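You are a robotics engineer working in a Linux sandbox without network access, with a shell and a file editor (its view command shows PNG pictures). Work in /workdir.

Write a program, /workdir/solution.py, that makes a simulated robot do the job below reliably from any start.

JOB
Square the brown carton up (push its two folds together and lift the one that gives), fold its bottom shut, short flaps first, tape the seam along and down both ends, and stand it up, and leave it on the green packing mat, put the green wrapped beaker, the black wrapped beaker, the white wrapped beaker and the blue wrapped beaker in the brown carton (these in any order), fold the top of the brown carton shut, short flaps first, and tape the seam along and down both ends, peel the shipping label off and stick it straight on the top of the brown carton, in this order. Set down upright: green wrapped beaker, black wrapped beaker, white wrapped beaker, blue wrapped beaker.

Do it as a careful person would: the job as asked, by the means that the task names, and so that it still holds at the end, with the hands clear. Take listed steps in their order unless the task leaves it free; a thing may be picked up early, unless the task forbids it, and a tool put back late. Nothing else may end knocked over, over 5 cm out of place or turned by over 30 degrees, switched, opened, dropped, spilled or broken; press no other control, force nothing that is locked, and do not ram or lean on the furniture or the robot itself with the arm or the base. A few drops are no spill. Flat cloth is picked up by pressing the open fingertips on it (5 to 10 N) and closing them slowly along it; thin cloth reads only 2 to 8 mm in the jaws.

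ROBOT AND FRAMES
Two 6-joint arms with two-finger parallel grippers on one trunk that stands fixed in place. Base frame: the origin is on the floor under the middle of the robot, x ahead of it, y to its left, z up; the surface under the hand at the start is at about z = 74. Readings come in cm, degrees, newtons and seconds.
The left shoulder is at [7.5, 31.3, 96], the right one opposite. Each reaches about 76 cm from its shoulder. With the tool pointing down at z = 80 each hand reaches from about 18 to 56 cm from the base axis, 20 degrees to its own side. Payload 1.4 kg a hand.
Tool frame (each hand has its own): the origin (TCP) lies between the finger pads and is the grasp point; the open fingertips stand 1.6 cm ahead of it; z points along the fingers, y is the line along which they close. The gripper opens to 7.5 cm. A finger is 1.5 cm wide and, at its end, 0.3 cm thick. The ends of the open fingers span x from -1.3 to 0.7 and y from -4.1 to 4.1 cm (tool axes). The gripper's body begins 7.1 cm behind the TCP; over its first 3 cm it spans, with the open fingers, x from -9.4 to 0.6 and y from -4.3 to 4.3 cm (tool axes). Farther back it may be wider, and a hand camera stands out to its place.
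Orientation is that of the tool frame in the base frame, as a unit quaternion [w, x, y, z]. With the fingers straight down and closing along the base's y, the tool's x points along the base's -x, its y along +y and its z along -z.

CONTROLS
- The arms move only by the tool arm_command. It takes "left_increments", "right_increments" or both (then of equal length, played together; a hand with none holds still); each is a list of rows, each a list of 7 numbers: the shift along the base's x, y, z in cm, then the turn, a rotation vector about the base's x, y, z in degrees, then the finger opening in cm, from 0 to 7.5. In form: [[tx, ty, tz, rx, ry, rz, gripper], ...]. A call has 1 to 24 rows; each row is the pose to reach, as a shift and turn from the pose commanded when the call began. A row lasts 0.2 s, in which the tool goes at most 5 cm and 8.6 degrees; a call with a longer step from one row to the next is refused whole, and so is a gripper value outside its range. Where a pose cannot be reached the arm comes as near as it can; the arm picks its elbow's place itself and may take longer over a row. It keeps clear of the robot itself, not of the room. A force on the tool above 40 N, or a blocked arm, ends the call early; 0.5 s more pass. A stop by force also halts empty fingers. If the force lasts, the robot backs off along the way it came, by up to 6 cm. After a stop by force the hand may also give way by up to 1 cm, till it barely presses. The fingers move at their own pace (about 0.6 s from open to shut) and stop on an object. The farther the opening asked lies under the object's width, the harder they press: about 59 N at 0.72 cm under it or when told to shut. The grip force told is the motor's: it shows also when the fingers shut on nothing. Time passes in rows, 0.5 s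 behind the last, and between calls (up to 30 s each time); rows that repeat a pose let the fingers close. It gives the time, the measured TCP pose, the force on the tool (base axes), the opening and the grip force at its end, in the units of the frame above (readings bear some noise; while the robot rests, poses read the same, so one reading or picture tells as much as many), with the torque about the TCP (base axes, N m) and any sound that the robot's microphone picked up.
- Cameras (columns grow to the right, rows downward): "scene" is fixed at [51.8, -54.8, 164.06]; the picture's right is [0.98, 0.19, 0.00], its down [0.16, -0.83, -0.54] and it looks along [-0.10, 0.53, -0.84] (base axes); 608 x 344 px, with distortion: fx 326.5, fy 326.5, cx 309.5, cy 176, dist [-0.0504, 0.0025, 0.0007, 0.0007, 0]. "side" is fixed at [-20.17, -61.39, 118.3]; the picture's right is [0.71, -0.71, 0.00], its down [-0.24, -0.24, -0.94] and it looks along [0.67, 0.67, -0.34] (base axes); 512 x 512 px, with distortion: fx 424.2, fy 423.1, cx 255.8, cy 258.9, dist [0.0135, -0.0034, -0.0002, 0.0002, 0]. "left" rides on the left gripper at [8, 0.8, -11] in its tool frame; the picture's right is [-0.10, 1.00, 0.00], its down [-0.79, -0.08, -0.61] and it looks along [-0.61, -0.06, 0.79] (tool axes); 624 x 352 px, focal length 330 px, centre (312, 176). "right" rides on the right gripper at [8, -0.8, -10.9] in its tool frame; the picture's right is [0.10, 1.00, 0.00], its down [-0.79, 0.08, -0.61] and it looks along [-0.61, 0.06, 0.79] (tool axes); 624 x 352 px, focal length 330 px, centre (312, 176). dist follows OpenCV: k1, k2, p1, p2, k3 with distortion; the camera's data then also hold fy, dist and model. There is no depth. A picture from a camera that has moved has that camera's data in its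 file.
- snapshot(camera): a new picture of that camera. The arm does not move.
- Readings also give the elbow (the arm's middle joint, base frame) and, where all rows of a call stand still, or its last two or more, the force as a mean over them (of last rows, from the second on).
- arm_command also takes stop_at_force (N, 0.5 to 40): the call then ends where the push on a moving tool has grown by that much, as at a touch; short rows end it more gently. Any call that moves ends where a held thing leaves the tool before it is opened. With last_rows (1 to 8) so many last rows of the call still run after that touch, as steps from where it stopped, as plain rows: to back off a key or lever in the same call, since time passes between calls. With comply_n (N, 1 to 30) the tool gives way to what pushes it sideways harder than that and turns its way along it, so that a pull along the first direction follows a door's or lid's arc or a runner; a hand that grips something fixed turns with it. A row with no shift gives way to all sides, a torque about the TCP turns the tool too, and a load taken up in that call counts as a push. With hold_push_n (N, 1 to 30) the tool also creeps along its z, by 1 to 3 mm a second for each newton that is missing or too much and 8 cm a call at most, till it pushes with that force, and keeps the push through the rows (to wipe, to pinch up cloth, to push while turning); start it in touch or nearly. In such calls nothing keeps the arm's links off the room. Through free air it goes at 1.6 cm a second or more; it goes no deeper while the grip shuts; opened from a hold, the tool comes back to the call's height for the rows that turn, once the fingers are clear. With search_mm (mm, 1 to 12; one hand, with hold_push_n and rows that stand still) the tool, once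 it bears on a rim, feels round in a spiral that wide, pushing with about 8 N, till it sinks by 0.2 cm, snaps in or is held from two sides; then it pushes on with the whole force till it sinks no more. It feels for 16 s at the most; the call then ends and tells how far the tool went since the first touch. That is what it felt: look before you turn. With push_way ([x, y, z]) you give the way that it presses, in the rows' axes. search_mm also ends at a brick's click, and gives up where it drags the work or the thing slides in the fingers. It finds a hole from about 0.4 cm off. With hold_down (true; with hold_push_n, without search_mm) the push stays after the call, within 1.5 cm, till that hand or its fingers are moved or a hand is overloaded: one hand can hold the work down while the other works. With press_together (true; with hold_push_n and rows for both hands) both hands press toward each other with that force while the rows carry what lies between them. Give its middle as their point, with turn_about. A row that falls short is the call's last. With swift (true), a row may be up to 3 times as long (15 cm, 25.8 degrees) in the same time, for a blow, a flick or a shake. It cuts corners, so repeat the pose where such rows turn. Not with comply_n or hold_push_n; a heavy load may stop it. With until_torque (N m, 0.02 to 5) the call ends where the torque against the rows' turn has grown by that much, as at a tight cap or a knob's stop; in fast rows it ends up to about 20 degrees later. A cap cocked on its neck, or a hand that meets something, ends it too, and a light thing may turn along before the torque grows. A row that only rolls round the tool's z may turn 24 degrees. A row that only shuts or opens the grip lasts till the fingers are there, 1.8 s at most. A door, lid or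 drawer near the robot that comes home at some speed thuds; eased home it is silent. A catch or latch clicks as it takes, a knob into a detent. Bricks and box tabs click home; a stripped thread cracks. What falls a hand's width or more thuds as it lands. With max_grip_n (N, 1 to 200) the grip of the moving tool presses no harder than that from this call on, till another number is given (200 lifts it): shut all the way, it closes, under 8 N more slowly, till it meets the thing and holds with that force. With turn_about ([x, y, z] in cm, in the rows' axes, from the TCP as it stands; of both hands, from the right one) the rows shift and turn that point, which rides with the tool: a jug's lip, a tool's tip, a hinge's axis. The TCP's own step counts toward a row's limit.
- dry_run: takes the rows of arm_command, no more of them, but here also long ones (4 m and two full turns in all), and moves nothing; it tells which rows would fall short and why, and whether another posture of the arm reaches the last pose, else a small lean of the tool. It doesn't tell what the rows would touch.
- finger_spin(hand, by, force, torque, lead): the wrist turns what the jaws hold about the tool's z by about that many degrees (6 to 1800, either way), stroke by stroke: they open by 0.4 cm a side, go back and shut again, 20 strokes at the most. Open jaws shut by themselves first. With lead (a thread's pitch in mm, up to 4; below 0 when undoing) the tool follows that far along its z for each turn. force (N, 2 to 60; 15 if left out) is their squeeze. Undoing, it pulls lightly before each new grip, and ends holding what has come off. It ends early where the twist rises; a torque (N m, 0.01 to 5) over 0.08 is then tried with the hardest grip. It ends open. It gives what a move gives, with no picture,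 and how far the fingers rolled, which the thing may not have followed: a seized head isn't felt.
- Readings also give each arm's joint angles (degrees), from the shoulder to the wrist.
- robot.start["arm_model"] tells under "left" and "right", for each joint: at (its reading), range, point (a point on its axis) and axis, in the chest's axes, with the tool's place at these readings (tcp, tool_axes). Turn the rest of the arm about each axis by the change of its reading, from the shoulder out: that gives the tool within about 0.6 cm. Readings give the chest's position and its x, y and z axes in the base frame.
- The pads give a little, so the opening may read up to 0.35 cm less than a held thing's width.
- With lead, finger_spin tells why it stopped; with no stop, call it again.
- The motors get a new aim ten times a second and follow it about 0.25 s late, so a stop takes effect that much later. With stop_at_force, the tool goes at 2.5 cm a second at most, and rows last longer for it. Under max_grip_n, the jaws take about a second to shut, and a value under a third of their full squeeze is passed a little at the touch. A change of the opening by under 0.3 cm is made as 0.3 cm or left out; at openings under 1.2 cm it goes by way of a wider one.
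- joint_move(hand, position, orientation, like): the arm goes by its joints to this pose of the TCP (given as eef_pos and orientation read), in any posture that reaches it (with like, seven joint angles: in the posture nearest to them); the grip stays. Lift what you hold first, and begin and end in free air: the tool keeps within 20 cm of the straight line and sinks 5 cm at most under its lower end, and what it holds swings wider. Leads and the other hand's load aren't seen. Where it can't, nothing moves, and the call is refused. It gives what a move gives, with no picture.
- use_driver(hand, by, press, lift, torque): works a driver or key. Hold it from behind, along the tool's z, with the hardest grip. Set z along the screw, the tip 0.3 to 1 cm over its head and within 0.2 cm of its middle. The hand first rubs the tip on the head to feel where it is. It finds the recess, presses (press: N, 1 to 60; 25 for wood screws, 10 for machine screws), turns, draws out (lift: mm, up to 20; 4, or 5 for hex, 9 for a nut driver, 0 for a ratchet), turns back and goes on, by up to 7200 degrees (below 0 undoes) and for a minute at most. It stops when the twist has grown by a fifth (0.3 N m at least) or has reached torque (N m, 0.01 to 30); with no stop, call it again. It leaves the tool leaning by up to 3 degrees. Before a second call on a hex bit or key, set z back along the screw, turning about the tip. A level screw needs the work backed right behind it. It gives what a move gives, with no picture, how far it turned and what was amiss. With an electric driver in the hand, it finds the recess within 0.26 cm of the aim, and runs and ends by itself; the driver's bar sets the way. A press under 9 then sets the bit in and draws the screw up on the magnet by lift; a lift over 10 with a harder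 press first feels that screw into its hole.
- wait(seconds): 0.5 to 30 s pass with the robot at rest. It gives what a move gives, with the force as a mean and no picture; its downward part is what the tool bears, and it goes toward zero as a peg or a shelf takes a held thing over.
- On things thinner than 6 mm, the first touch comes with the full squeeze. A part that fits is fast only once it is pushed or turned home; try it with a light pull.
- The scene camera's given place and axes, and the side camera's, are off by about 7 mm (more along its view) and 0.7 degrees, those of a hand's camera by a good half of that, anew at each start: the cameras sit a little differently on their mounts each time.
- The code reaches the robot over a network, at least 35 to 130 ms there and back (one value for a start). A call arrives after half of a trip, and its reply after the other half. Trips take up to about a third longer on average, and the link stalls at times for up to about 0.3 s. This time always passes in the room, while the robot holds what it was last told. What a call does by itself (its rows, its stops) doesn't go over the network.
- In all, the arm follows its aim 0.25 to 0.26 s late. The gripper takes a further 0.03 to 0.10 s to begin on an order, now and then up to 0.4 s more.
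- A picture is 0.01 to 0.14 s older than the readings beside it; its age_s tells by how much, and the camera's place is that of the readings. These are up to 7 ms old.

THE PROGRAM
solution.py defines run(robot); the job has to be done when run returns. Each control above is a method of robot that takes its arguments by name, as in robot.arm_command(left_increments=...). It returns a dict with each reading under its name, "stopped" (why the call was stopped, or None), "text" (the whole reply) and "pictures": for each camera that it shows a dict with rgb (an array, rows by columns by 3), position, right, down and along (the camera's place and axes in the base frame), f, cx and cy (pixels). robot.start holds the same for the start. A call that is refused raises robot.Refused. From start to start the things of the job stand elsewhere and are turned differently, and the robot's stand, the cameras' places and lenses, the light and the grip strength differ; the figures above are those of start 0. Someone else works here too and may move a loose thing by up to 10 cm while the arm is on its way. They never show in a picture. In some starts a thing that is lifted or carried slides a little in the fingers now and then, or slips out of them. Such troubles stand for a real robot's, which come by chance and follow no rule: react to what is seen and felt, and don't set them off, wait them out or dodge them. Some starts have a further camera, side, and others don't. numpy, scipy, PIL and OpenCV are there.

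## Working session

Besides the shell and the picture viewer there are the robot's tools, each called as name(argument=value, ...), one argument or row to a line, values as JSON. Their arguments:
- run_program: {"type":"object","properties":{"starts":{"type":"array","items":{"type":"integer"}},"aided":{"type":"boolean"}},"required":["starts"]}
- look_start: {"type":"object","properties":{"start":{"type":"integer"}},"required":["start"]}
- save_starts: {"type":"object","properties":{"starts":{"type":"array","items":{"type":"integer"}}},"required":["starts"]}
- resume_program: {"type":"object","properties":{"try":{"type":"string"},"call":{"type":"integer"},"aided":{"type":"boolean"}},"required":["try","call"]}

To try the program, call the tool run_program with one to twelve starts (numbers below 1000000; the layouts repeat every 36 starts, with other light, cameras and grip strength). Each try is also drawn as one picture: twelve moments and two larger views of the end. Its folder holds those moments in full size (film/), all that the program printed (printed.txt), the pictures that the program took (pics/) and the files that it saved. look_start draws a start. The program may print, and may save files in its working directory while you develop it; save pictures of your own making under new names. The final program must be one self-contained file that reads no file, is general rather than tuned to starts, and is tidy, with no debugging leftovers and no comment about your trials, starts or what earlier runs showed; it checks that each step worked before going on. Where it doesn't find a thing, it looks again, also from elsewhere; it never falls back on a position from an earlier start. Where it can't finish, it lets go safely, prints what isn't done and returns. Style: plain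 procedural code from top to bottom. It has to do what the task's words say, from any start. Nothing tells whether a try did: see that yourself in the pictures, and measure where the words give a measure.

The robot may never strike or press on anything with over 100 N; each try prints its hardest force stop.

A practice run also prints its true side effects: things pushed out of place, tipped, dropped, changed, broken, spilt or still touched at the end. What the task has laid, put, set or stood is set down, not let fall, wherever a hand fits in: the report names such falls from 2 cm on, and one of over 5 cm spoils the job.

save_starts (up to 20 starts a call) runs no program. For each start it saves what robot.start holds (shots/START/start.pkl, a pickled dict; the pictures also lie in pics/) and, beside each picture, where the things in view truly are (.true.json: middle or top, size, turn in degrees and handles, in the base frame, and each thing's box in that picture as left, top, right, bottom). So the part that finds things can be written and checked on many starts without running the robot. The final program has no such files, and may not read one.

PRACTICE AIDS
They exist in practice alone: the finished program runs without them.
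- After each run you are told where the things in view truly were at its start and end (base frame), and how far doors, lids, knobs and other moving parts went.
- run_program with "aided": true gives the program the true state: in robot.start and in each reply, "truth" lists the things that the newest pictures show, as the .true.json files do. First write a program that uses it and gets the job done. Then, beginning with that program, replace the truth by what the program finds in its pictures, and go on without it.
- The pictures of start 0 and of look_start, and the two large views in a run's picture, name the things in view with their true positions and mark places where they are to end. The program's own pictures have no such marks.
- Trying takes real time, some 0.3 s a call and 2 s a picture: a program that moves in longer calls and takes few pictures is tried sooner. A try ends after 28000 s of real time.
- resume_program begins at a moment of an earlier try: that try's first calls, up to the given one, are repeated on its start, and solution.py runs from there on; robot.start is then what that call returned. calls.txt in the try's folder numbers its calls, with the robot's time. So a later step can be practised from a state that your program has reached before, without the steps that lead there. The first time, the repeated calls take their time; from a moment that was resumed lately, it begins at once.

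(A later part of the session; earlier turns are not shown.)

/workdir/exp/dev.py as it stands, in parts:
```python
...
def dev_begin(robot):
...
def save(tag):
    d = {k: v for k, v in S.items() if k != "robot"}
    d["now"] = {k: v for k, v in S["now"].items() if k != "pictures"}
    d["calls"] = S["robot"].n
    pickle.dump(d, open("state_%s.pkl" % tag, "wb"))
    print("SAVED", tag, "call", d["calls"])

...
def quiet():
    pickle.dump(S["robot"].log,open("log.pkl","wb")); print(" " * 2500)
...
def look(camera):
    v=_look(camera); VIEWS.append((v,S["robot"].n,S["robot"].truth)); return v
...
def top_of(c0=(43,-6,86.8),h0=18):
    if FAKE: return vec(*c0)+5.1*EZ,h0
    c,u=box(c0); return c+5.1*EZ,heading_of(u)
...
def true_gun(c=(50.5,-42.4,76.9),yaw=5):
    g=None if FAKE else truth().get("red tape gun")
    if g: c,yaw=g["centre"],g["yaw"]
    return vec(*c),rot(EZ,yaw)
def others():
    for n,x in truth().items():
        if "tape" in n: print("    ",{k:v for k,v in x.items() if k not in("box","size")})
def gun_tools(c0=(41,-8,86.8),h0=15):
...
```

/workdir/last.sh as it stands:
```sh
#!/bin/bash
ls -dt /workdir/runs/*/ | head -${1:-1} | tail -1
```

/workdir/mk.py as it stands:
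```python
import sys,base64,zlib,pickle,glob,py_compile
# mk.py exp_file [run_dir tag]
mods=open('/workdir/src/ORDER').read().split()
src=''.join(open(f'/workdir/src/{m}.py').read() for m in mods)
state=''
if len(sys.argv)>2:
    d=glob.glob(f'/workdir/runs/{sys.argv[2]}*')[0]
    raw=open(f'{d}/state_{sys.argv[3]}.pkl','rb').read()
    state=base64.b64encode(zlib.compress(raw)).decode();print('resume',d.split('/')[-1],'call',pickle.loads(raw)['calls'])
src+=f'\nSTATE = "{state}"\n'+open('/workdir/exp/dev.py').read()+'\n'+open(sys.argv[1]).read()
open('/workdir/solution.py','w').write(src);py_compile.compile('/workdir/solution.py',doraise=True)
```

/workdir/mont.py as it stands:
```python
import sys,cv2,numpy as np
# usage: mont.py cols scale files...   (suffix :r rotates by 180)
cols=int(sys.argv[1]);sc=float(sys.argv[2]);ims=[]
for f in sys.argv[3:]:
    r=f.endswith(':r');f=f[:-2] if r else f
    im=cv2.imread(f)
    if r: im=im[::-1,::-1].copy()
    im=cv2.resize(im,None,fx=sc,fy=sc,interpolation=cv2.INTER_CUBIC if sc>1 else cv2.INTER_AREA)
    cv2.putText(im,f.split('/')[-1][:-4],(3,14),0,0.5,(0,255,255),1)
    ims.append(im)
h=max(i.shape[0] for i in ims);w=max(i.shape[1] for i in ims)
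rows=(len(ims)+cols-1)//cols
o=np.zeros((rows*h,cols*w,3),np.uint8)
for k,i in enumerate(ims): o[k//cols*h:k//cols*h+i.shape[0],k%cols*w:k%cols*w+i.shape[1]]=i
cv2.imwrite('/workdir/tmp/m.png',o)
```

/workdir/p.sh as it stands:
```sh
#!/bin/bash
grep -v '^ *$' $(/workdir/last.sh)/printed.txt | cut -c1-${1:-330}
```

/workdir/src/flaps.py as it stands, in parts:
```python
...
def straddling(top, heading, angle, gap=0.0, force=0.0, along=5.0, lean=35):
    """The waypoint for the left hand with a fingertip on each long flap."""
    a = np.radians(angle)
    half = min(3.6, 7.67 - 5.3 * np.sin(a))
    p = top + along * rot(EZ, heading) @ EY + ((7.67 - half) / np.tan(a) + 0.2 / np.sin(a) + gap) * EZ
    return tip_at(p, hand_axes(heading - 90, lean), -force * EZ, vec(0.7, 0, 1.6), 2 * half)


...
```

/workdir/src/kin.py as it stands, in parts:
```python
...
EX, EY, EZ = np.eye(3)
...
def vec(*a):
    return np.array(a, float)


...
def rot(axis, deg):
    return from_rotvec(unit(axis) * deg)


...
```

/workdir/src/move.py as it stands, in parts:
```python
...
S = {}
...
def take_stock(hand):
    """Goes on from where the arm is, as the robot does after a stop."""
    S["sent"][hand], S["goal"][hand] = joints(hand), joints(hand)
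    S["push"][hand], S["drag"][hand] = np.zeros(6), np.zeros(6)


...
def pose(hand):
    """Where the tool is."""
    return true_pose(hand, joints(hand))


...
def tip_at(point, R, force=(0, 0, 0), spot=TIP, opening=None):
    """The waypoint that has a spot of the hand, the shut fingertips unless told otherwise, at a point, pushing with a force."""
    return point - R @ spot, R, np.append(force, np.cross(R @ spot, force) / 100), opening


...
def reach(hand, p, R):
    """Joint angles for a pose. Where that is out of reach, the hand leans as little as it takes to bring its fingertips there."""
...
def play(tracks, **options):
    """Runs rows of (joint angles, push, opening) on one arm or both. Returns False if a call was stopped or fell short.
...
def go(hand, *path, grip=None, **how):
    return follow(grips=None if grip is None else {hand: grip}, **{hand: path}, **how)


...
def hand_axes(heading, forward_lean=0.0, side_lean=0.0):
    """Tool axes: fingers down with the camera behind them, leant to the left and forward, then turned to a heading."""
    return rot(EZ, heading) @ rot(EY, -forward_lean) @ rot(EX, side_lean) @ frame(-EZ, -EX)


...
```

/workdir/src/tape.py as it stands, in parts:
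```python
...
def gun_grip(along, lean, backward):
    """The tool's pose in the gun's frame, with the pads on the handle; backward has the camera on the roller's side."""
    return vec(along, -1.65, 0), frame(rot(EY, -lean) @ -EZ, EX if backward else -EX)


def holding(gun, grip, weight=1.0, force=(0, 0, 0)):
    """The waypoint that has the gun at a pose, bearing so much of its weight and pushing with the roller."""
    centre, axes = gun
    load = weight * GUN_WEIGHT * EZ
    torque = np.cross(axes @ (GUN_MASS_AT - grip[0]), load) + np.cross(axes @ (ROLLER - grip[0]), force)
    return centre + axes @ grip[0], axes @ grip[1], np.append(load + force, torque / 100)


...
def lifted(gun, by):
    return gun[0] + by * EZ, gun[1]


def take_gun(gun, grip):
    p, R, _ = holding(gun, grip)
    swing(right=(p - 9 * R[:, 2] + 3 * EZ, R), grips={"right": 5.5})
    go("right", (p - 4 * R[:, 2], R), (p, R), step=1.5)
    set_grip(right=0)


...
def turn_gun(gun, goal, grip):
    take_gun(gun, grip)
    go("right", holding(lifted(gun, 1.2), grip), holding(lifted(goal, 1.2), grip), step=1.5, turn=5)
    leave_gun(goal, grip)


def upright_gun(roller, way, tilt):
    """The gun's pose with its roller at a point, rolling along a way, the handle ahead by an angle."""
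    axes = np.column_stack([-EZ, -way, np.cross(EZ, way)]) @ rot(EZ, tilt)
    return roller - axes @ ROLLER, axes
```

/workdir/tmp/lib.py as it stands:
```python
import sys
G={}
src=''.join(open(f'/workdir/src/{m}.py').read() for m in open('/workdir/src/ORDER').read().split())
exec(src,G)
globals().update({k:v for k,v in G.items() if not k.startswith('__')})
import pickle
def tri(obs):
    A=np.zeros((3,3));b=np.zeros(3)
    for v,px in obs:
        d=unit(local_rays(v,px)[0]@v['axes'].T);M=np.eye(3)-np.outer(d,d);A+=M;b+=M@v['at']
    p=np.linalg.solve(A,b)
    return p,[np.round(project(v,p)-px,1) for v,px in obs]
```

```bash
cd /workdir && ./p.sh
```

```text
(0, 18, 18)
(0, 18, 18)
r5.4 o-0.2 r5.2 o-0.1  both c [43.3 -5.7 86.8] h-2 tilt0 th90 b=-0 f=0 l=142 r=139 | 
r5.6 o12.0 r5.5 o11.7  free c [43.3 -5.7 86.8] h-2 tilt0 th90 b=-0 f=0 l=88 r=86 | 
SAVED shorts call 101
{'left': 16, 'right': 60}
  yawed c [43.2 -8.7 86.8] h45 tilt0 th87 b=-0 f=0 l=88 r=86 | l e[-0.1 -0.0 -0.3] F[1.0 0.3 -0.7] r e[0.2 0.0 -0.2] F[-1.2 -0.6 -0.2]
SAVED yawed call 107
(0, 44, 28)
(0, 4, 4)
r2.4 o0.2 r5.8 o-0.1  a12 f6.8 s12.9 c [42.8 -9.0 86.9] h48 tilt1 th88 b=5 f=16 l=88 r=86 | 
r2.4 o0.2 r6.1 o-0.1  a21 f6.9 s22.1 c [42.8 -9.0 86.8] h48 tilt0 th88 b=5 f=24 l=88 r=86 | 
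r2.4 o0.2 r6.0 o-0.1  a31 f7.1 s33.2 c [42.8 -9.0 86.8] h48 tilt0 th88 b=5 f=35 l=88 r=86 | 
r2.3 o0.3 r6.0 o-0.1  a42 f6.7 s43.0 c [42.8 -9.0 86.8] h48 tilt0 th88 b=5 f=44 l=88 r=86 | 
r2.6 o0.4 r6.1 o-0.2  a52 f6.4 s53.3 c [42.8 -9.0 86.8] h48 tilt0 th88 b=4 f=54 l=89 r=86 | 
r2.6 o0.4 r6.0 o-0.2  a62 f6.1 s63.2 c [42.9 -9.0 86.8] h48 tilt0 th88 b=4 f=63 l=89 r=87 | 
r2.7 o0.5 r6.0 o-0.2  a72 f5.8 s69.9 c [42.9 -9.0 86.8] h48 tilt0 th88 b=3 f=69 l=89 r=88 | 
r2.8 o0.7 r6.0 o-0.1  a78 f5.8 s78.6 c [42.9 -9.0 86.8] h48 tilt0 th88 b=2 f=78 l=89 r=88 | 
r2.6 o1.0 r6.0 o-0.1  end c [42.9 -9.0 86.8] h48 tilt0 th88 b=2 f=90 l=90 r=90 | 
r5.2 o0.3 r-0.6 o-0.9  a12 f6.8 s12.2 c [43.0 -8.5 87.2] h47 tilt3 th88 b=13 f=52 l=89 r=86 | 
r5.2 o0.2 r-0.6 o-0.9  a21 f7.0 s14.6 c [43.0 -8.5 87.1] h47 tilt2 th88 b=16 f=52 l=88 r=86 | 
r5.1 o0.3 r-0.6 o-0.9  a23 f7.8 s19.0 c [42.9 -8.5 87.1] h47 tilt2 th89 b=21 f=52 l=88 r=86 | 
r5.0 o0.2 r-0.7 o-0.9  a27 f8.4 s24.0 c [42.9 -8.5 87.1] h47 tilt2 th89 b=27 f=52 l=88 r=86 | 
r5.0 o0.3 r-0.6 o-0.9  a33 f8.5 s32.2 c [42.8 -8.5 87.0] h47 tilt1 th89 b=35 f=52 l=88 r=86 | 
r4.9 o0.4 r-0.6 o-0.9  a41 f8.4 s43.6 c [42.8 -8.5 86.8] h47 tilt0 th89 b=47 f=52 l=88 r=87 | 
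r4.8 o0.3 r-0.7 o-0.9  a52 f8.0 s57.3 c [42.8 -8.5 86.8] h47 tilt0 th90 b=60 f=52 l=88 r=88 | 
r4.7 o0.4 r-0.7 o-0.9  a66 f7.4 s67.7 c [42.8 -8.5 86.8] h47 tilt0 th89 b=71 f=52 l=88 r=89 | 
r4.6 o0.3 r-0.8 o-0.9  a76 f7.1 s77.0 c [42.8 -8.5 86.8] h47 tilt0 th89 b=80 f=52 l=89 r=89 | 
r4.6 o0.2 r-1.1 o-1.0  end c [42.7 -8.5 86.8] h47 tilt0 th89 b=90 f=52 l=90 r=90 | 
r6.5 o5.9 r0.2 o4.9  free c [42.9 -8.9 86.8] h48 tilt0 th87 b=52 f=52 l=89 r=89 | 
r10.5 o1.4 r-0.5 o15.6  above c [42.9 -8.9 86.8] h48 tilt0 th87 b=52 f=52 l=89 r=89 | 
r7.4 o0.2 r-10.3 o11.3  held c [42.6 -8.5 87.2] h48 tilt2 th87 b=90 f=90 l=90 r=90 | 
SAVED held call 138
```

```bash
cd /workdir && cat tmp/s2.py; cat tmp/body.py; cat fake.py; cat src/see.py
```

```text
exec(open('/workdir/tmp/body.py').read())
path=[(-16,-6,-6),(-12.5,2,-4),(-1,1.2,5),(5,1.2,25),(12,1.5,40),(12.6,-5.5,42),(13.5,-5.5,25),(20,0,25)]
for h in (35,45,55,65):
  way=rot(EZ,h)@EY; side=np.cross(way,EZ)
  for W in ((40,-8),(44,-8),(40,-17),(44,-17),(47,-12),(47,-19)):
    out=[]
    for tz in (92.1,84.8):
      top=vec(*W,tz); best=None
      for beta in (10,20,30,40):
        g=gun_grip(-5,beta,True); rr=[];balls=[]
        for u,z,a in path:
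            G_=upright_gun(top+u*way+z*EZ,way,a); p,R,_=holding(G_,g); q,r=room('right',p,R); rr.append(r)
            balls.append(np.vstack([arm_balls('right',q,2.2),gun_balls(*G_)]))
        if best is None or min(rr)>best[0]: best=(min(rr),beta,int(np.argmin(rr)),np.vstack(balls[2:]))
      bl=(-99,)
      for u in (-4,0,4):
        pt=top+u*way+5.6*side
        az=np.degrees(np.arctan2(pt[1]-30,pt[0]-6))
        for f in (15,30,45):
          for s in (10,25,40):
            for roll in (0,90):
              R=hand_axes(az,f,-s)@rot(EZ,roll); q,r=room('left',pt-R@TIP,R)
              if r>3: bl=max(bl,(round(gap(arm_balls('left',q),best[3]),1),u,f,s,roll))
      out.append("R%3.0f b%d@%d L%s"%(*best[:3],bl))
    print(h,W,*out)
exec(open('/workdir/tmp/lib.py').read())
def seg(a,b,r,n=6): return [(*(a+(b-a)*t),r) for t in np.linspace(0,1,n)]
def arm_balls(hand,q,w=0):
    p,R,P,A=forward(hand,q)
    f=P[3]-P[2]; kink=unit(np.cross(A[2],f))
    B=seg(P[1],P[2],4.5)+seg(P[2],P[3],4.5,8)+seg(P[3],P[4],4,3)+seg(P[4],p+R@vec(-4.4,0,-10),3.6,3)
    T=lambda *x:p+R@vec(*x)
    for y in(-3,0,3): B+=seg(T(-7.8,y,-8.5),T(-1,y,-8.5),1.8,4)
    for s in(-1,1):
        B+=seg(T(0,s*(w/2+1.2),-6),T(0,s*(w/2+.2),1.2),1.0,4)+seg(T(-7,s*(w/2+.6),-6),T(-1,s*(w/2+.2),1),0.8,4)
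    B+=seg(T(0,0,-14),T(8,0,-12),1.0,3)+[(*T(8.5,0,-12),2.2)]
    return np.array(B)
def gun_balls(c,A):
    T=lambda *x:c+A@vec(*x)
    B=seg(T(-13.5,-1.6,0),T(-3,-1.6,0),1.7)+[(*T(3.7+2.7*np.cos(a),1+2.7*np.sin(a),0),3.2) for a in np.arange(8)*np.pi/4]+seg(T(14.1,-4.8,-1.7),T(14.1,-4.8,1.7),1.4,3)+seg(T(8,-2,-2.5),T(13,-4,-2.5),0.6,3)
    return np.array(B)
def gap(a,b): return (np.linalg.norm(a[:,None,:3]-b[None,:,:3],axis=2)-a[:,None,3]-b[None,:,3]).min()
def room(h,p,R):
    q,r=inverse(h,p,R); return q,min(r,q[2]-34,160-q[2])
# runs solution.py against a robot that just follows the rows (checks reach and crashes only)
import sys,pickle,glob,os,numpy as np
os.chdir('/workdir/tmp')
G={};exec(compile(open('/workdir/solution.py').read(),'solution.py','exec'),G)
import base64,zlib
S0=pickle.loads(zlib.decompress(base64.b64decode(G['STATE'])))
shot=pickle.load(open('/workdir/shots/1/start.pkl','rb'))
class Fake:
    Refused=Exception
    def __init__(s):
        s.now=dict(S0['now']);s.now['text']='time';s.now['pictures']=shot['pictures'];s.now['stopped']=None
        s.q={h:S0.get('sent',S0.get('aim'))[h].copy() for h in G['SIDE']};s.start=dict(s.now);s.n=0
    def arm_command(s,**kw):
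        s.n+=1
        for h in G['SIDE']:
            rows=kw.get(h+'_increments')
            if not rows: continue
            p0,R0=G['forward'](h,s.q[h])[:2];low=(99,0)
            for r in rows:
                p=p0+r[:3];R=G['from_rotvec'](r[3:6])@R0
                q,room=G['inverse'](h,p,R);low=min(low,(room,q),key=lambda x:x[0])
            s.q[h]=q
            if low[0]<1.5: print('   LOW ROOM call',s.n,h,round(low[0]),low[1].round())
            s.now=dict(s.now);s.now[h+'_joint angles']=list(np.insert(s.q[h],2,0));s.now[h+'_eef_pos']=list(p);s.now[h+'_orientation']=G['to_quat'](R);s.now[h+'_width']=r[6]
        return s.now
    def snapshot(s,camera): return s.now
    def wait(s,seconds): return s.now
G['rp']=G['st']=G['rep']=G['quiet']=G['save']=G['dump']=lambda *a,**k:None
G['FAKE']=True;G['run'](Fake());print('fake ok')


# ---------------------------------------------------------------- pictures

def as_view(camera, pic):
    """A picture with its camera; a hand camera's place follows from the joints and the calibration."""
    view = {"name": camera, "rgb": pic["rgb"], "f": vec(pic["f"], pic.get("fy", pic["f"])), "mid": vec(pic["cx"] - 0.5, pic["cy"] - 0.5),
            "dist": np.array(pic.get("dist", np.zeros(5)), float), "at": np.array(pic["position"], float),
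            "axes": np.column_stack([pic["right"], pic["down"], pic["along"]])}
    view["soft"] = cv2.GaussianBlur(pic["rgb"].astype(np.float32), (0, 0), 0.8)
    if camera in SIDE:
        p, R = np.array(S["now"][camera + "_eef_pos"]), from_quat(S["now"][camera + "_orientation"])
        view["on_tool"] = (R.T @ (view["at"] - p), R.T @ view["axes"])
        view["q"] = joints(camera) + sag(camera, joints(camera))
        view["width"] = width(camera)
        place_view(view, S["offset"][camera], S["shift"][camera], S["mount"][camera])
    elif camera in S.get("fixed", {}):
        view["at"], view["axes"] = S["fixed"][camera]
    return view


def place_view(view, offset, shift, mount):
    p, R = forward(view["name"], view["q"] + offset)[:2]
    view["tool"] = (p + shift, R)
    view["at"] = p + shift + R @ (view["on_tool"][0] + mount[:3])
    view["axes"] = R @ from_rotvec(mount[3:]) @ view["on_tool"][1]


def look(camera):
    reply = S["robot"].snapshot(camera=camera)
    return as_view(camera, reply["pictures"][camera])


def project(view, points):
    """Pixels of points; those behind the camera land far outside the picture."""
    local = (np.asarray(points, float) - view["at"]) @ view["axes"]
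    xy = local[..., :2] / np.maximum(local[..., 2:], 0.01)
    if view["dist"].any():
        k1, k2, p1, p2, _ = view["dist"]
        x, y = xy[..., 0], xy[..., 1]
        r2 = np.minimum(x * x + y * y, 2.5)
        gain = 1 + k1 * r2 + k2 * r2 * r2
        xy = np.stack([x * gain + 2 * p1 * x * y + p2 * (r2 + 2 * x * x), y * gain + p1 * (r2 + 2 * y * y) + 2 * p2 * x * y], -1)
    return xy * view["f"] + view["mid"]


def local_rays(view, pixels):
    xy = (np.asarray(pixels, float).reshape(-1, 2) - view["mid"]) / view["f"]
    if view["dist"].any() and len(xy):
        xy = cv2.undistortPoints(xy[:, None], np.eye(3), view["dist"])[:, 0]
    return np.column_stack([xy, np.ones(len(xy))])


def on_plane(view, pixels, z):
    rays = local_rays(view, pixels) @ view["axes"].T
    return view["at"] + rays * ((z - view["at"][2]) / np.minimum(rays[:, 2], -1e-3))[:, None]


def inside(view, pixels, margin=2):
    rows, cols = view["rgb"].shape[:2]
    return (pixels[..., 0] >= margin) & (pixels[..., 1] >= margin) & (pixels[..., 0] < cols - 1 - margin) & (pixels[..., 1] < rows - 1 - margin)


def sample(image, pixels):
    """Values of an image at pixels of any shape."""
    flat = np.clip(pixels.reshape(-1, 2), -10, 5000).astype(np.float32)
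    count = len(flat)
    flat = np.vstack([flat, np.zeros((-count % 1024 + 1024, 2), np.float32)]).reshape(-1, 1024, 2)
    out = cv2.remap(image, flat[..., 0], flat[..., 1], cv2.INTER_LINEAR, borderMode=cv2.BORDER_REPLICATE)
    return out.reshape(-1, *image.shape[2:])[:count].reshape(*pixels.shape[:-1], *image.shape[2:])


def gripper_mask(view):
    """The part of a hand camera's picture that its own gripper covers."""
    if "mask" not in view:
        mask = np.zeros(view["rgb"].shape[:2], np.uint8)
        if view["name"] in SIDE:
            p, R = view["tool"]
            half = view["width"] / 2
            parts = [[(x, s * (half + y), z) for x, y, z in FINGER] for s in (-1, 1)]
            parts.append([(x, y, -6.3) for x in (-9.5, 1.2) for y in (-6.5, 6.5)] + [(1.2, y, -7.5) for y in (-6.5, 6.5)])
            for part in parts:
                hull = cv2.convexHull(np.clip(project(view, p + np.array(part) @ R.T), -2000, 2000).astype(np.int32))
                cv2.fillConvexPoly(mask, hull, 1)
            mask = cv2.dilate(mask, np.ones((7, 7), np.uint8))
        view["mask"] = mask
    return view["mask"]


def view_pose(camera_at, target, camera_side):
    """A tool pose that puts the hand camera at a place, with the target in the clear part of its picture."""
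    R = frame(np.asarray(target, float) - camera_at, camera_side) @ rot(EY, 26)
    return np.asarray(camera_at, float) - R @ vec(8, 0, -11), R
```

```bash
cd /workdir && cat src/calib.py; cat exp/e9.py
```

```text
# ---------------------------------------------------------------- finding the mat, and calibrating arms and cameras on it

def mat_green(view):
    r, g, b = np.moveaxis(view["soft"], -1, 0)
    mask = ((g - r) / (g + r + 20) > 0.10) & (g > 0.95 * b)
    return cv2.morphologyEx(mask.astype(np.uint8), cv2.MORPH_OPEN, np.ones((3, 3), np.uint8))


def green_rim(view):
    """Rays to points where green meets wood or card, with the direction in the picture that leads off the green."""
    points, normals = [np.zeros((0, 2))], [np.zeros((0, 2))]
    for contour in cv2.findContours(mat_green(view), cv2.RETR_LIST, cv2.CHAIN_APPROX_NONE)[0]:
        c = contour[:, 0].astype(float)
        along = np.roll(c, -5, 0) - np.roll(c, 5, 0)
        length = np.linalg.norm(along, axis=1)
        keep = (length > 9.5) & inside(view, c, 6) & (np.arange(len(c)) % 4 == 0) & (len(c) > 40)
        points.append(c[keep])
        normals.append(along[keep, ::-1] * vec(-1, 1) / length[keep, None])
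    points, normals = np.vstack(points), np.vstack(normals)
    steps = np.arange(-5, 5.01, 0.5)
    profile = sample(view["soft"], points[:, None] + normals[:, None] * steps[None, :, None])
    near, far = profile[:, :3].mean(1), profile[:, -3:].mean(1)
    keep = (far[:, 0] > near[:, 0] + 35) & (far[:, 0] > far[:, 1])
    slope = np.diff(profile[..., 0], axis=1)
    k, i = slope.argmax(1).clip(2, len(steps) - 4), np.arange(len(points))
    a, b, c = slope[i, k - 2], slope[i, k], slope[i, k + 2]
    at = steps[k] + 0.25 + np.clip(0.5 * (a - c) / (a - 2 * b + c - 1e-6), -1, 1)
    return local_rays(view, (points + normals * at[:, None])[keep]), normals[keep]


def mat_corners(mat):
    return vec(mat[0], mat[1], MAT_Z) + (vec((-1, -1, 0), (1, -1, 0), (1, 1, 0), (-1, 1, 0)) * MAT_HALF) @ rot(EZ, mat[2]).T


def mat_lines(view, mat):
    corners = mat_corners(mat) - view["at"]
    lines = np.cross(corners, np.roll(corners, -1, 0)) @ view["axes"]
    return lines / np.linalg.norm(lines[:, :2], axis=1, keepdims=True)


def match_rim(view, mat, reach):
    """The points of the green's rim that lie within so many pixels of an edge of the mat, and that edge."""
    if "rim" not in view:
        view["rim"] = green_rim(view)
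    rays, normals = view["rim"]
    lines, corners = mat_lines(view, mat), mat_corners(mat)
    cost = np.abs(rays @ lines.T) * view["f"][0] + 1e3 * (normals @ lines[:, :2].T < np.cos(np.radians(9 if reach < 8 else 15)))
    world = rays @ view["axes"].T
    ground = view["at"] + world * ((MAT_Z - view["at"][2]) / np.minimum(world[:, 2], -1e-3))[:, None]
    for k in range(4):
        edge = corners[(k + 1) % 4] - corners[k]
        t = (ground - corners[k]) @ unit(edge)
        cost[:, k] += 1e3 * ((t < -reach / 4) | (t > np.linalg.norm(edge) + reach / 4))
    keep = cost.min(1) < reach
    return rays[keep], cost.argmin(1)[keep]


def rough_mat(views):
    """The place of the mat that covers the most green and the least bare rim, from any pictures."""
    xs, ys = np.arange(10, 90, 0.5), np.arange(-70, 50, 0.5)
    grid = np.stack([*np.meshgrid(xs, ys, indexing="ij"), np.full((len(xs), len(ys)), MAT_Z)], -1)
    green = np.zeros(grid.shape[:2], np.float32)
    for view in views:
        pixels = project(view, grid)
        green += sample(mat_green(view).astype(np.float32), pixels) * inside(view, pixels) * (0.3 if view["name"] in SIDE else 1.0)
    size = np.array([4 * MAT_HALF[1], 4 * MAT_HALF[0]], int)
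    score = sum(cv2.boxFilter(green, -1, tuple(int(v) for v in size + grow), normalize=False, borderType=cv2.BORDER_CONSTANT) for grow in (-2, 1, 4))
    if score.max() < 300:
        return None
    i, j = np.nonzero(score >= 0.995 * score.max())
    return vec(xs[i].mean(), ys[j].mean(), 0)


def finger_tips(views):
    """Pixels of the two open fingertips, which stand still while the background changes."""
    bright = np.percentile([v["rgb"].max(2) for v in views], 75, axis=0).astype(np.float32)
    fine = cv2.resize(bright, None, fx=4, fy=4, interpolation=cv2.INTER_CUBIC)
    tips = []
    for left in (175, 355):
        window = fine[4 * 85:4 * 200, 4 * left:4 * (left + 100)]
        level = (np.percentile(window, 5) + np.percentile(window[:120], 50)) / 2
        labels = cv2.connectedComponents((window < level).astype(np.uint8))[1]
        if not labels[-1].any():
            return None
        rows, cols = np.nonzero(labels == np.bincount(labels[-1][labels[-1] > 0]).argmax())
        tips.append(((cols[rows < rows.min() + 12].mean() + 0.5) / 4 + left - 0.5, rows.min() / 4 + 84.5))
    return np.array(tips)


def calibrate(views, mat):
    """Fits the joints' zeros, the cameras' mounts and the mat's place to the mat's edges in all pictures."""
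    fixed = [v for v in views if v["name"] not in SIDE][:1]
    given = [(np.array(S["robot"].start["pictures"][v["name"]]["position"], float), np.column_stack([S["robot"].start["pictures"][v["name"]][k] for k in ("right", "down", "along")])) for v in fixed]
    moving = {h: [v for v in views if v["name"] == h] for h in SIDE}
    tips = {h: finger_tips([v for v in moving[h] if v["width"] > 7.4]) for h in SIDE}
    spread = np.concatenate([[0.7, 1, 1, 4, 1.5, 1.5, 1.5, 0.8, 0.6, 0.35, 0.35, 0.35, 0.35, 0.35, 0.35]] * 2 + [[0.5, 0.5, 0.7, 0.45, 0.45, 0.45, 10, 10, 0.5]])
    start = np.zeros(39)
    start[36:38] = mat[:2]

    def place(x):
        for k, h in enumerate(SIDE):
            for v in moving[h]:
                place_view(v, x[15 * k:15 * k + 6], x[15 * k + 6:15 * k + 9], x[15 * k + 9:15 * k + 15])
        for v, (at, axes) in zip(fixed, given):
            v["at"], v["axes"] = at + x[30:33], from_rotvec(x[33:36]) @ axes

    used = moving["left"] + moving["right"] + fixed
    x = start.copy()
    for reach in (70, 45, 28, 16, 9, 5, 3):
        place(x)
        matches = [match_rim(v, x[36:], reach) for v in used]

        def misfit(y):
            place(y)
            out = [(mat_lines(v, y[36:])[k] * rays).sum(1) * v["f"][0] / 3 for v, (rays, k) in zip(used, matches)]
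            for h in SIDE:
                if tips[h] is not None:
                    v = moving[h][0]
                    seen = project(v, v["tool"][0] + vec((0.57, -3.95, 1.6), (0.57, 3.95, 1.6)) @ v["tool"][1].T)
                    out += [(seen - tips[h]).ravel() / 3] * 6
            return np.concatenate(out + [(y - start) / spread / 3] * 3)

        fit = least_squares(misfit, x, loss="soft_l1", f_scale=reach / 12, max_nfev=5)
        x = fit.x
    place(x)
    for k, h in enumerate(SIDE):
        S["offset"][h], S["shift"][h], S["mount"][h] = x[15 * k:15 * k + 6], x[15 * k + 6:15 * k + 9], x[15 * k + 9:15 * k + 15]
    S["fixed"] = {v["name"]: (v["at"], v["axes"]) for v in fixed}
    S["mat"] = x[36:]
    return {h: sum(len(m[1]) for v, m in zip(used, matches) if v["name"] == h) for h in SIDE}, np.median(np.abs(fit.fun[:-117])) * 3


def survey_poses(hand, mat, count):
    """Poses from which the hand camera sees the mat's rim, as unlike each other in the joints as can be."""
    s, middle, dice = SIDE[hand], vec(mat[0], mat[1], MAT_Z), np.random.default_rng(0)
    found = []
    for _ in range(1500):
        target = middle + vec(dice.uniform(-12, 12), dice.uniform(-18, 18), 0)
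        at = vec(dice.uniform(20, 52), mat[1] + s * dice.uniform(-8, 42), dice.uniform(100, 124))
        way = unit(target - at)
        p, R = view_pose(at, target, rot(way, dice.uniform(0, 360)) @ np.cross(way, EX))
        q, room = inverse(hand, p, R)
        if way[2] < -0.62 and room > 10 and p[2] > 94 and 25 < p[0] < mat[0] + 8 and R[2, 2] < -0.45 and q[2] < 135:
            found.append(q)
    scale = vec(1.5, 1.5, 1, 1, 1.2, 0.6)
    chosen = [S["goal"][hand]]
    for _ in range(count):
        chosen.append(max(found, key=lambda q: min(np.linalg.norm((q - c) * scale) for c in chosen)))
    order, left = chosen[:1], chosen[1:]
    while left:
        order.append(left.pop(int(np.argmin([np.abs(q - order[-1]).max() for q in left]))))
    return order[1:]


def survey():
    """Looks at the table from all sides and calibrates on the mat. Returns the pictures."""
    views = [as_view(name, pic) for name, pic in S["robot"].start["pictures"].items()]
    swing(left=HOME, right=HOME)
    scene = look("scene")
    mat = rough_mat([scene] + [v for v in views if v["name"] != "scene"])
    if mat is None:
        raise Failed("the mat is not to be seen")
    views = [scene]
    for hand in SIDE:
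        for q in survey_poses(hand, mat, 12):
            swing(**{hand: q})
            views.append(look(hand))
        swing(**{hand: HOME})
    points, misfit = calibrate(views, mat)
    print("calibrated", points, round(float(misfit), 2))
    return views
def run(robot):
    dev_begin(robot)
    look("scene")
    c,B,th=true_box(); u=unit(B[:,0]*vec(1,1,0))
    foot=push_folds(vec(c[0],c[1],MAT_Z),u); rep("pushed")
    if foot is None:
        if not FAKE: return quiet()
        foot=vec(c[0],c[1],MAT_Z)-20*u
    over_fold(foot,u,25); rep("folded"); pause(15); rep("rest"); save("square")
    c,u=box((45.5,0,82))
    if not FAKE and rw()<70: return quiet()
    for tag in turn_over(c,heading_of(u),7.85,12.6,vec(42,-6,0)): rep(tag); st()
    look("scene"); rep("stood"); save("stood")
    quiet()
```

```bash
cd /workdir && cat >> src/tape.py <<'E'


def pinning(top, heading, force, gap=0.0, along=0.0):
    """The waypoint with the left hand's shut fingertips on the far long flap, clear of the gun's way."""
    p = top + rot(EZ, heading) @ vec(5.6, along, 0) + gap * EZ
    return tip_at(p, hand_axes(np.degrees(np.arctan2(p[1] - 30, p[0] - 6)), 40, -32), -force * EZ, opening=0)


def tape_seam(top, heading, grip):
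    """Rolls the tape up the right end wall, along the seam and down the left end wall, and cuts it, while the left hand holds the carton."""
    way = rot(EZ, heading) @ EY

    def rolling(along, up, tilt, ahead=0.0, lift=0.0):
        return holding(upright_gun(top + along * way + up * EZ, way, tilt), grip, 1, ahead * way + lift * EZ)

    start = rolling(-19, -3, 0)
    play({"right": [(reach("right", *start[:2]), start[2], 0)]})
    go("right", rolling(-15, -5.5, 0), rest=2)
    yield "ready"
    go("right", rolling(-12.55, -5.5, 0), rolling(-12.55, -5.5, 0, 4), rolling(-12.55, -2.2, 0, 4, 1), rolling(-12.55, -1.8, 0, 1, 1), step=0.6)
    yield "wall"
    go("right", rolling(-12.4, 0, 0, 0.5, 1), rolling(-12, 1.5, 0, 0.5, 1), step=0.6)
    yield "corner"
    go("right", rolling(-10.3, 1.6, 2, 1), step=0.6)
    go("right", rolling(-10.3, 1.2, 2, 0.5, -1), rolling(-10.3, 1.2, 2, 0.5, -6), step=0.6)
    yield "pressed"
    go("right", rolling(-1, 1.2, 8, 0.7, -7), step=0.8)
    yield "half"
    go("left", straddling(top, heading, 90), straddling(top, heading, 90, 2), pinning(top, heading, 0, 3, 3), pinning(top, heading, 0, 1.5), step=1.5)
    go("left", pinning(top, heading, 0), pinning(top, heading, 15), step=0.8)
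    yield "pinned"
    go("right", rolling(9.5, 1.2, 40, 0.5, -7), rolling(10, 1.2, 42, 0.5, -3), step=0.8, turn=3)
    yield "end"
    go("right", rolling(10.5, 1.2, 42, 0.3, -1), rolling(11.5, 1.2, 42, 0.5, -0.3), rolling(12.8, 0.5, 42, 0.5, -0.3), step=0.5)
    yield "out"
    go("right", rolling(12.8, -0.5, 42, 0.3, -1), rolling(12.6, -1.5, 42, 0, -1), step=0.5)
    yield "over"
    go("right", rolling(12.55, -1.5, 42, -3.5, -0.5), rolling(12.55, -6.2, 42, -3.5, -1), step=0.6)
    yield "down"
    for tilt in (34, 26, 18):
        go("right", rolling(12.55 + (42 - tilt) * 0.02, -6.0, tilt, -4), step=0.6, turn=3)
        yield "tilt"
        if "snap" in S["now"]["text"]:
            break
    go("right", rolling(13, -6, tilt), rolling(16, -5, 25), rolling(16, 4, 25), step=1)
    yield "off"
E
cat > exp/e23.py <<'E'
def run(robot):
    dev_begin(robot)
    look("scene")
    top,h=top_of((43,-9,86.8),45)
    take_stock("left"); p=pose("left"); go("left",(p[0],p[1],-8*EZ)); go("left",straddling(top,h,90,0,18,4))
    gun=true_gun()
    nat,rev=gun_grip(-5.5,12,False),gun_grip(-5.0,20,True)
    A=rot(EZ,55); goal=(vec(43,-48,76.9)-A@nat[0],A)
    turn_gun(gun,goal,nat); look("scene"); others(); print(goal[0])
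    gun=true_gun(goal[0],55)
    take_gun(gun,rev)
    go("right",holding(lifted(gun,2),rev),holding(lifted(gun,12),rev),step=1.5,rest=3)
    look("scene"); save("gun")
    top,h,way,w,tell=gun_tools((43,-9,86.8),45)
    for tag in tape_seam(top,h,rev):
        tell(tag,tag in("pressed","pinned","down","off"))
        if tag in ("half","pinned","down"): save(tag); look("left")
    look("side"); look("left"); save("taped")
    quiet()
E
python3 mk.py exp/e23.py 064 held && python3 fake.py | tail -32
```

```text
resume 064_start1 call 138
[ 44.8  -42.55  76.9 ]
ready u-16.8 s2.3 z-2.0 a5 F 1.3 0.2 -0.5 wall u-13.3 s2.5 z2.6 a4 F 1.3 0.2 -0.5 corner u-12.9 s2.4 z6.0 a4 F 1.3 0.2 -0.5 pressed u-9.7 s-1.2 z-0.8 a1 F 1.3 0.2 -0.5 half u0.4 s-2.1 z-1.0 a6 F 1.3 0.2 -0.5 pinned u0.4 s-2.1 z-1.0 a6 F 1.3 0.2 -0.5 end u10.9 s1.2 z2.0 a40 F 1.3 0.2 -0.5 out u13.3 s1.6 z2.9 a41 F 1.3 0.2 -0.5 over u12.1 s0.8 z0.0 a42 F 1.3 0.2 -0.5 down u8.3 s-1.6 z-4.3 a48 F 1.3 0.2 -0.5 tilt u7.8 s-0.7 z-2.4 a40 F 1.3 0.2 -0.5 tilt u7.8 s0.2 z-2.3 a32 F 1.3 0.2 -0.5 tilt u7.8 s1.4 z-2.0 a24 F 1.3 0.2 -0.5 off u15.7 s2.0 z7.0 a25 F 1.3 0.2 -0.5 fake ok
```

resume_program(
  try="064_start1",
  call=138,
  aided=true,
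)

```text
start 1: the program ran to its end; ended at 416 s after 45 calls; force stops 0; side effects: carton back bottom is still touched; pc gun is still touched; picture: runs/065_start1/film.png
truly, at the start (base frame, cm): brown carton middle [45.6, -1.2, 74.4], turned -87.0 degrees; green packing mat top [42.5, -5.0, 74.2], turned -90.0 degrees; green wrapped beaker middle [39.5, 22.9, 77.6], turned 113.0 degrees; brown carton inside top [41.1, -1.4, 82.0], turned -87.0 degrees; black wrapped beaker middle [30.7, 34.4, 77.6], turned -84.0 degrees; white wrapped beaker middle [49.7, 40.9, 77.6], turned -169.0 degrees; blue wrapped beaker middle [38.9, 33.4, 77.6], turned 131.0 degrees; shipping label middle [60.2, 26.6, 81.5], turned -99.0 degrees; brown carton left bottom flap middle [37.0, 2.0, 75.0], turned to 0.0 degrees (shut 90.0, open 0.0); brown carton front bottom flap middle [36.7, -1.6, 74.4], turned to 0.0 degrees (shut 90.0, open 0.0); brown carton left wall middle [45.4, 2.3, 75.0], turned to 2.0 degrees (shut 90.0, open 0.0); brown carton back bottom flap middle [37.4, -16.5, 75.3], turned to 0.0 degrees (shut 90.0, open 0.0); brown carton back wall middle [46.3, -16.1, 75.3], turned to 178.0 degrees (shut 90.0, open 0.0); brown carton left top flap middle [53.9, 2.7, 75.0], turned to 0.0 degrees (shut 90.0, open 0.0); brown carton front top flap middle [54.5, -0.8, 74.4], turned to 0.0 degrees (shut 90.0, open 0.0); brown carton right wall middle [46.5, -19.7, 74.6], turned to 2.0 degrees (shut 90.0, open 0.0)
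truly, at the end (base frame, cm): brown carton middle [38.4, -15.4, 86.8], turned -42.0 degrees; green wrapped beaker middle [39.5, 22.9, 77.6], turned 113.0 degrees; brown carton inside top [43.5, -9.7, 91.3], turned -42.0 degrees; black wrapped beaker middle [30.7, 34.4, 77.6], turned -84.0 degrees; white wrapped beaker middle [49.7, 40.9, 77.6], turned -169.0 degrees; blue wrapped beaker middle [38.9, 33.4, 77.6], turned 131.0 degrees; shipping label middle [60.2, 26.6, 81.5], turned -99.0 degrees; brown carton back bottom flap middle [46.5, -7.2, 92.2], turned to 86.2 degrees (shut 90.0, open 0.0); brown carton back wall middle [49.1, -4.4, 86.8], turned to 92.6 degrees (shut 90.0, open 0.0); red tape gun middle [30.0, 1.6, 110.5], turned -41.0 degrees; brown carton left bottom flap middle [38.1, -5.1, 91.5], turned to 89.6 degrees (shut 90.0, open 0.0); brown carton front bottom flap middle [40.9, -12.5, 92.1], turned to 86.7 degrees (shut 90.0, open 0.0); brown carton right bottom flap middle [49.3, -14.7, 91.5], turned to 89.6 degrees (shut 90.0, open 0.0); brown carton left wall middle [35.4, -2.4, 86.8], turned to 87.4 degrees (shut 90.0, open 0.0); brown carton back top flap middle [49.1, -4.4, 78.0], turned to 0.1 degrees (shut 90.0, open 0.0); brown carton right wall middle [52.1, -17.3, 86.8], turned to 87.4 degrees (shut 90.0, open 0.0)
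truly, parts that move: brown carton left bottom flap turns from 90 (shut) to 0 (open) degrees: 0 at the start, 0 to 144.5 on the way, 89.6 at the end; brown carton front bottom flap turns from 90 (shut) to 0 (open) degrees: 0 at the start, 0 to 90.3 on the way, 86.7 at the end; brown carton left wall turns from 90 (shut) to 0 (open) degrees: 2 at the start, 2 to 91.5 on the way, 87.4 at the end; brown carton back bottom flap turns from 90 (shut) to 0 (open) degrees: 0 at the start, 0 to 90.3 on the way, 86.2 at the end; brown carton back wall turns from 90 (shut) to 0 (open) degrees: 178 at the start, 88.5 to 178 on the way, 92.6 at the end; brown carton left top flap turns from 90 (shut) to 0 (open) degrees: 0 at the start, 0 to 0 on the way, -0 at the end; brown carton front top flap turns from 90 (shut) to 0 (open) degrees: 0 at the start, -0.9 to 4.8 on the way, 1.4 at the end; brown carton right wall turns from 90 (shut) to 0 (open) degrees: 2 at the start, 2 to 91.5 on the way, 87.4 at the end
```

```bash
cd /workdir && ./p.sh; ls $(./last.sh)/pics | tail -22 | grep png | tr '\n' ' '
```

```text
   #140 stopped in row 5 (left hand): the arm was blocked (hand on something outside); the commanded pose is now the measured one
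   #141 stopped in row 8 (left hand): the arm was blocked (hand on something outside); the commanded pose is now the measured one
     {'name': 'red tape gun', 'centre': [44.4, -42.3, 76.9], 'yaw': 54.0, 'tilt': 0, 'foot_top_z': [74.0, 79.8], 'handles': [[40.3, -50.9, 76.9]]}
[ 44.8  -42.55  76.9 ]
SAVED gun call 155
ready u-14.3 s-0.1 z-6.2 a-1 F -1.6 0.2 -3.8    c [43.9 -9.7 86.8] h48 tilt0 th87 b=76 f=78 l=89 r=89 | 
   #159 heard: rip
wall u-12.8 s0.1 z-1.7 a1 F -0.1 0.8 -5.0    c [43.8 -9.7 86.8] h48 tilt0 th87 b=76 f=78 l=89 r=89 | 
corner u-12.4 s0.3 z1.7 a1 F 0.8 -2.0 -5.8    c [43.8 -9.7 86.8] h48 tilt0 th87 b=76 f=77 l=89 r=89 | 
   #162 heard: rip
pressed u-9.8 s0.0 z1.2 a1 F -0.7 0.2 4.6    c [43.8 -9.7 86.8] h48 tilt0 th87 b=86 f=86 l=90 r=90 | 
   #164 heard: rip, rip, rip
half u-1.3 s0.2 z1.3 a9 F -0.8 -0.5 4.9    c [43.9 -9.6 86.8] h48 tilt0 th87 b=86 f=87 l=90 r=90 | 
SAVED half call 164
pinned u-1.2 s0.2 z1.4 a8 F -1.8 -1.2 4.8    c [43.8 -9.7 86.8] h48 tilt0 th87 b=86 f=87 l=90 r=90 | 
SAVED pinned call 168
   #170 heard: rip, rip
   #171 heard: rip, rip
end u9.9 s0.5 z1.7 a42 F -1.6 -1.8 1.0    c [43.8 -9.8 86.8] h48 tilt0 th87 b=86 f=87 l=90 r=90 | 
out u13.6 s0.4 z0.2 a41 F -0.1 0.2 -3.5    c [43.8 -9.8 86.8] h48 tilt0 th87 b=86 f=87 l=90 r=90 | 
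over u12.8 s-0.3 z-2.5 a42 F 0.0 0.0 -3.1    c [43.8 -9.8 86.8] h48 tilt0 th87 b=86 f=87 l=90 r=90 | 
   #174 heard: snap
down u12.4 s-0.2 z-6.4 a42 F 3.8 0.5 -2.5    c [43.8 -9.8 86.8] h48 tilt0 th87 b=86 f=87 l=90 r=90 | 
SAVED down call 175
tilt u12.6 s0.5 z-5.3 a35 F 5.1 -0.4 -4.1    c [43.8 -9.8 86.8] h48 tilt0 th87 b=86 f=87 l=90 r=90 | 
tilt u12.7 s1.6 z-4.2 a27 F 5.6 -0.7 -2.0    c [43.8 -9.8 86.8] h48 tilt0 th87 b=86 f=87 l=90 r=90 | 
tilt u12.9 s2.5 z-3.3 a19 F 5.6 -1.1 -1.7    c [43.8 -9.8 86.8] h48 tilt0 th87 b=86 f=87 l=90 r=90 | 
off u16.0 s0.2 z3.6 a25 F -0.8 -0.5 -5.5    c [43.8 -9.9 86.8] h48 tilt0 th87 b=86 f=87 l=90 r=90 | 
SAVED taped call 183
183_scene.png 189_scene.png 197_scene.png 199_left.png 202_scene.png 203_left.png 209_scene.png 210_left.png 215_scene.png 216_side.png 217_left.png 
```

```bash
cd /workdir && d=$(./last.sh)/pics; python3 mont.py 2 1 $d/199_left.png $d/203_left.png $d/209_scene.png $d/215_scene.png $d/216_side.png $d/217_left.png
```

```text
(no output)
```

View /workdir/tmp/m.png

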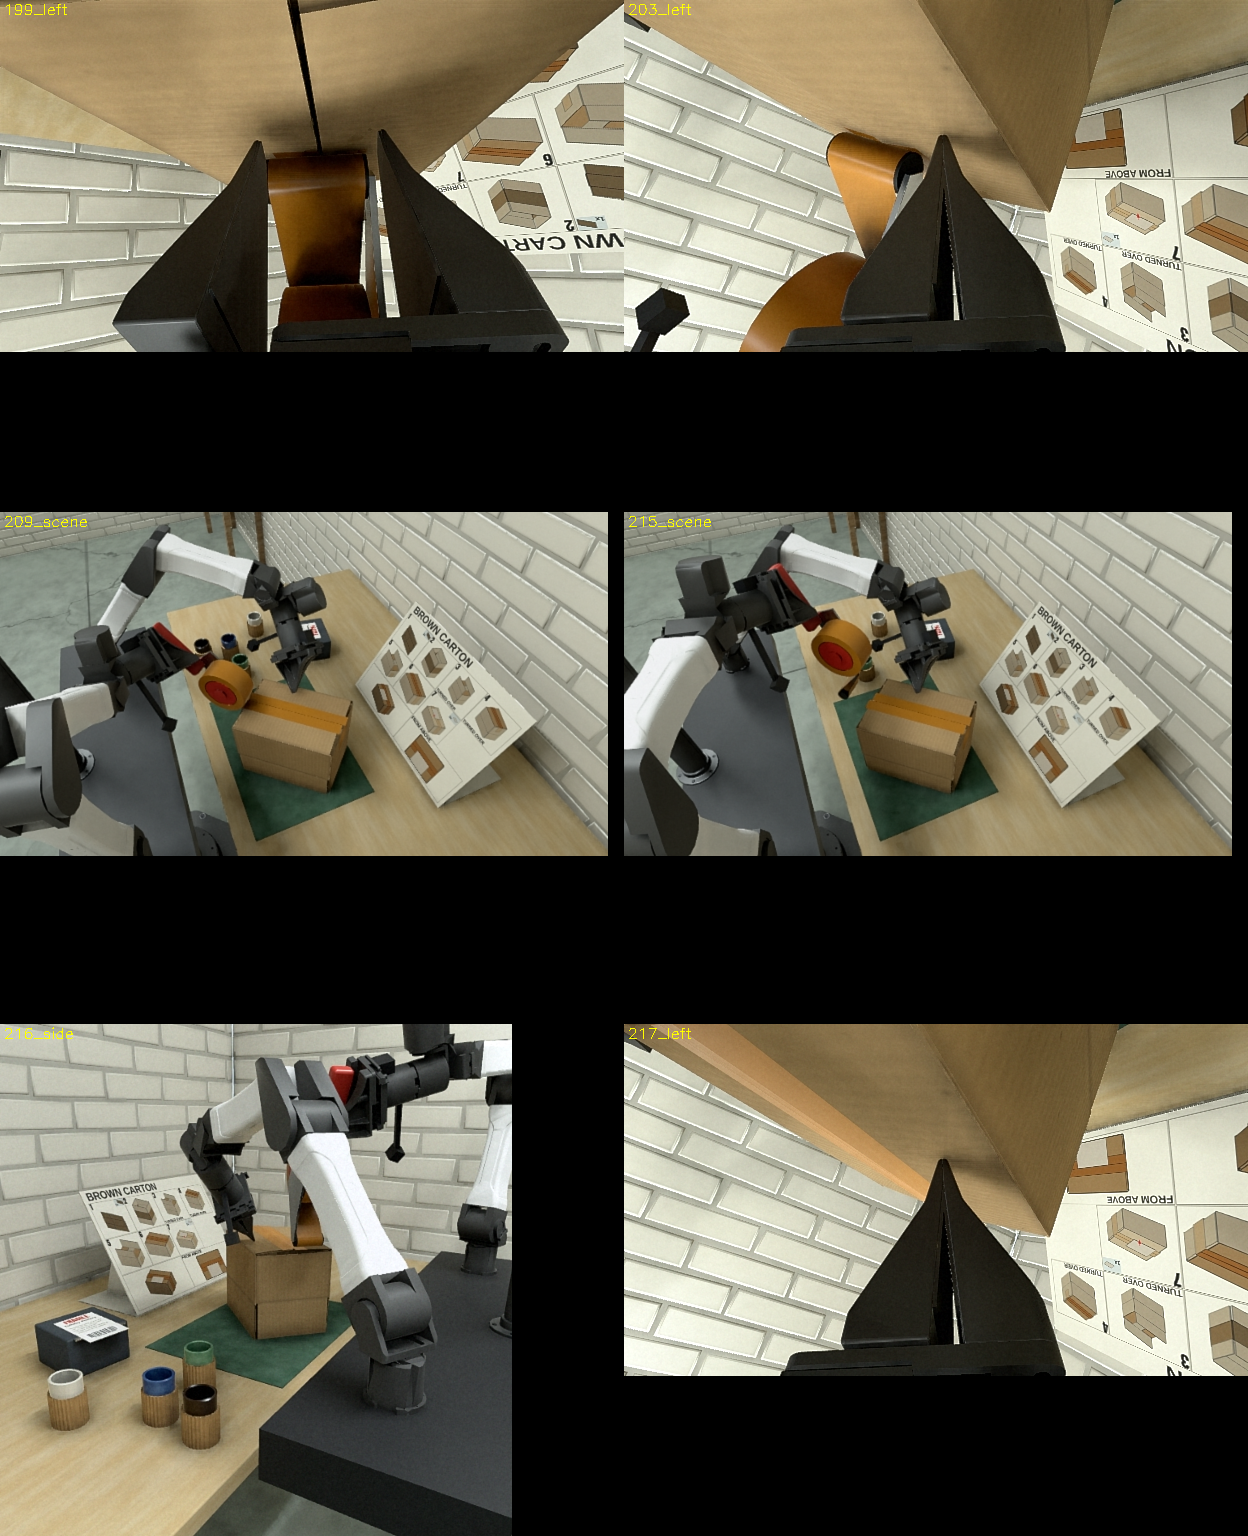

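```bash
cd /workdir && python3 - <<'E'
s=open('src/tape.py').read()
a=s.index('    go("right", rolling(9.5, 1.2, 40')
s=s[:a]+'''    yield from far_end(top, heading, grip)


def far_end(top, heading, grip):
    way = rot(EZ, heading) @ EY

    def rolling(along, up, tilt, ahead=0.0, lift=0.0):
        return holding(upright_gun(top + along * way + up * EZ, way, tilt), grip, 1, ahead * way + lift * EZ)

    go("right", rolling(9.5, 1.2, 52, 0.7, -6), rolling(10, 1.2, 56, 0.5, -3), step=0.8, turn=3)
    yield "end"
    go("right", rolling(10.3, 1.2, 56, 0.3, -0.5), rolling(11.5, 1.3, 56, 0.3), rolling(12.8, 0.8, 56, 0.3), step=0.5)
    yield "out"
    go("right", rolling(12.8, -0.3, 56), rolling(12.6, -1.0, 56), step=0.5)
    yield "over"
    go("right", rolling(12.55, -1.0, 56, -3.5), step=0.6)
    yield "wall"
    go("right", rolling(12.55, -6.0, 56, -3.5, -1), step=0.6)
    yield "down"
    for tilt in (46, 40, 34, 28, 22):
        go("right", rolling(12.55, -6.0, tilt, -3.5, -0.5), step=0.6, turn=3)
        yield "tilt"
        if "snap" in S["now"]["text"]:
            break
    go("right", rolling(13, -6, tilt), rolling(16, -5, 35), rolling(16, 4, 30), step=1)
    yield "off"
'''
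open('src/tape.py','w').write(s)
E
cat > exp/e24.py <<'E'
def run(robot):
    dev_begin(robot)
    look("scene")
    rev=gun_grip(-5.0,20,True)
    top,h,way,w,tell=gun_tools((43,-9,86.8),45)
    for tag in far_end(top,h,rev):
        tell(tag,False)
        if tag in ("down",): look("side")
    look("scene"); look("side"); save("taped")
    quiet()
E
python3 mk.py exp/e24.py 065 pinned && python3 fake.py | tail -32
```

```text
resume 065_start1 call 168
end u11.1 s1.0 z1.7 a54 F -1.8 -1.1 4.8 out u12.7 s0.4 z2.8 a56 F -1.8 -1.1 4.8 over u11.9 s0.2 z0.8 a57 F -1.8 -1.1 4.8 wall u8.4 s-2.5 z1.8 a63 F -1.8 -1.1 4.8 down u9.0 s-2.0 z-4.1 a61 F -1.8 -1.1 4.8 tilt u8.4 s-1.7 z-3.2 a52 F -1.8 -1.1 4.8 tilt u8.2 s-1.3 z-3.3 a46 F -1.8 -1.1 4.8 tilt u8.2 s-0.8 z-3.1 a40 F -1.8 -1.1 4.8 tilt u8.1 s0.1 z-2.8 a33 F -1.8 -1.1 4.8 tilt u8.0 s0.8 z-2.5 a28 F -1.8 -1.1 4.8 off u15.8 s1.7 z7.3 a29 F -1.8 -1.1 4.8 fake ok
```

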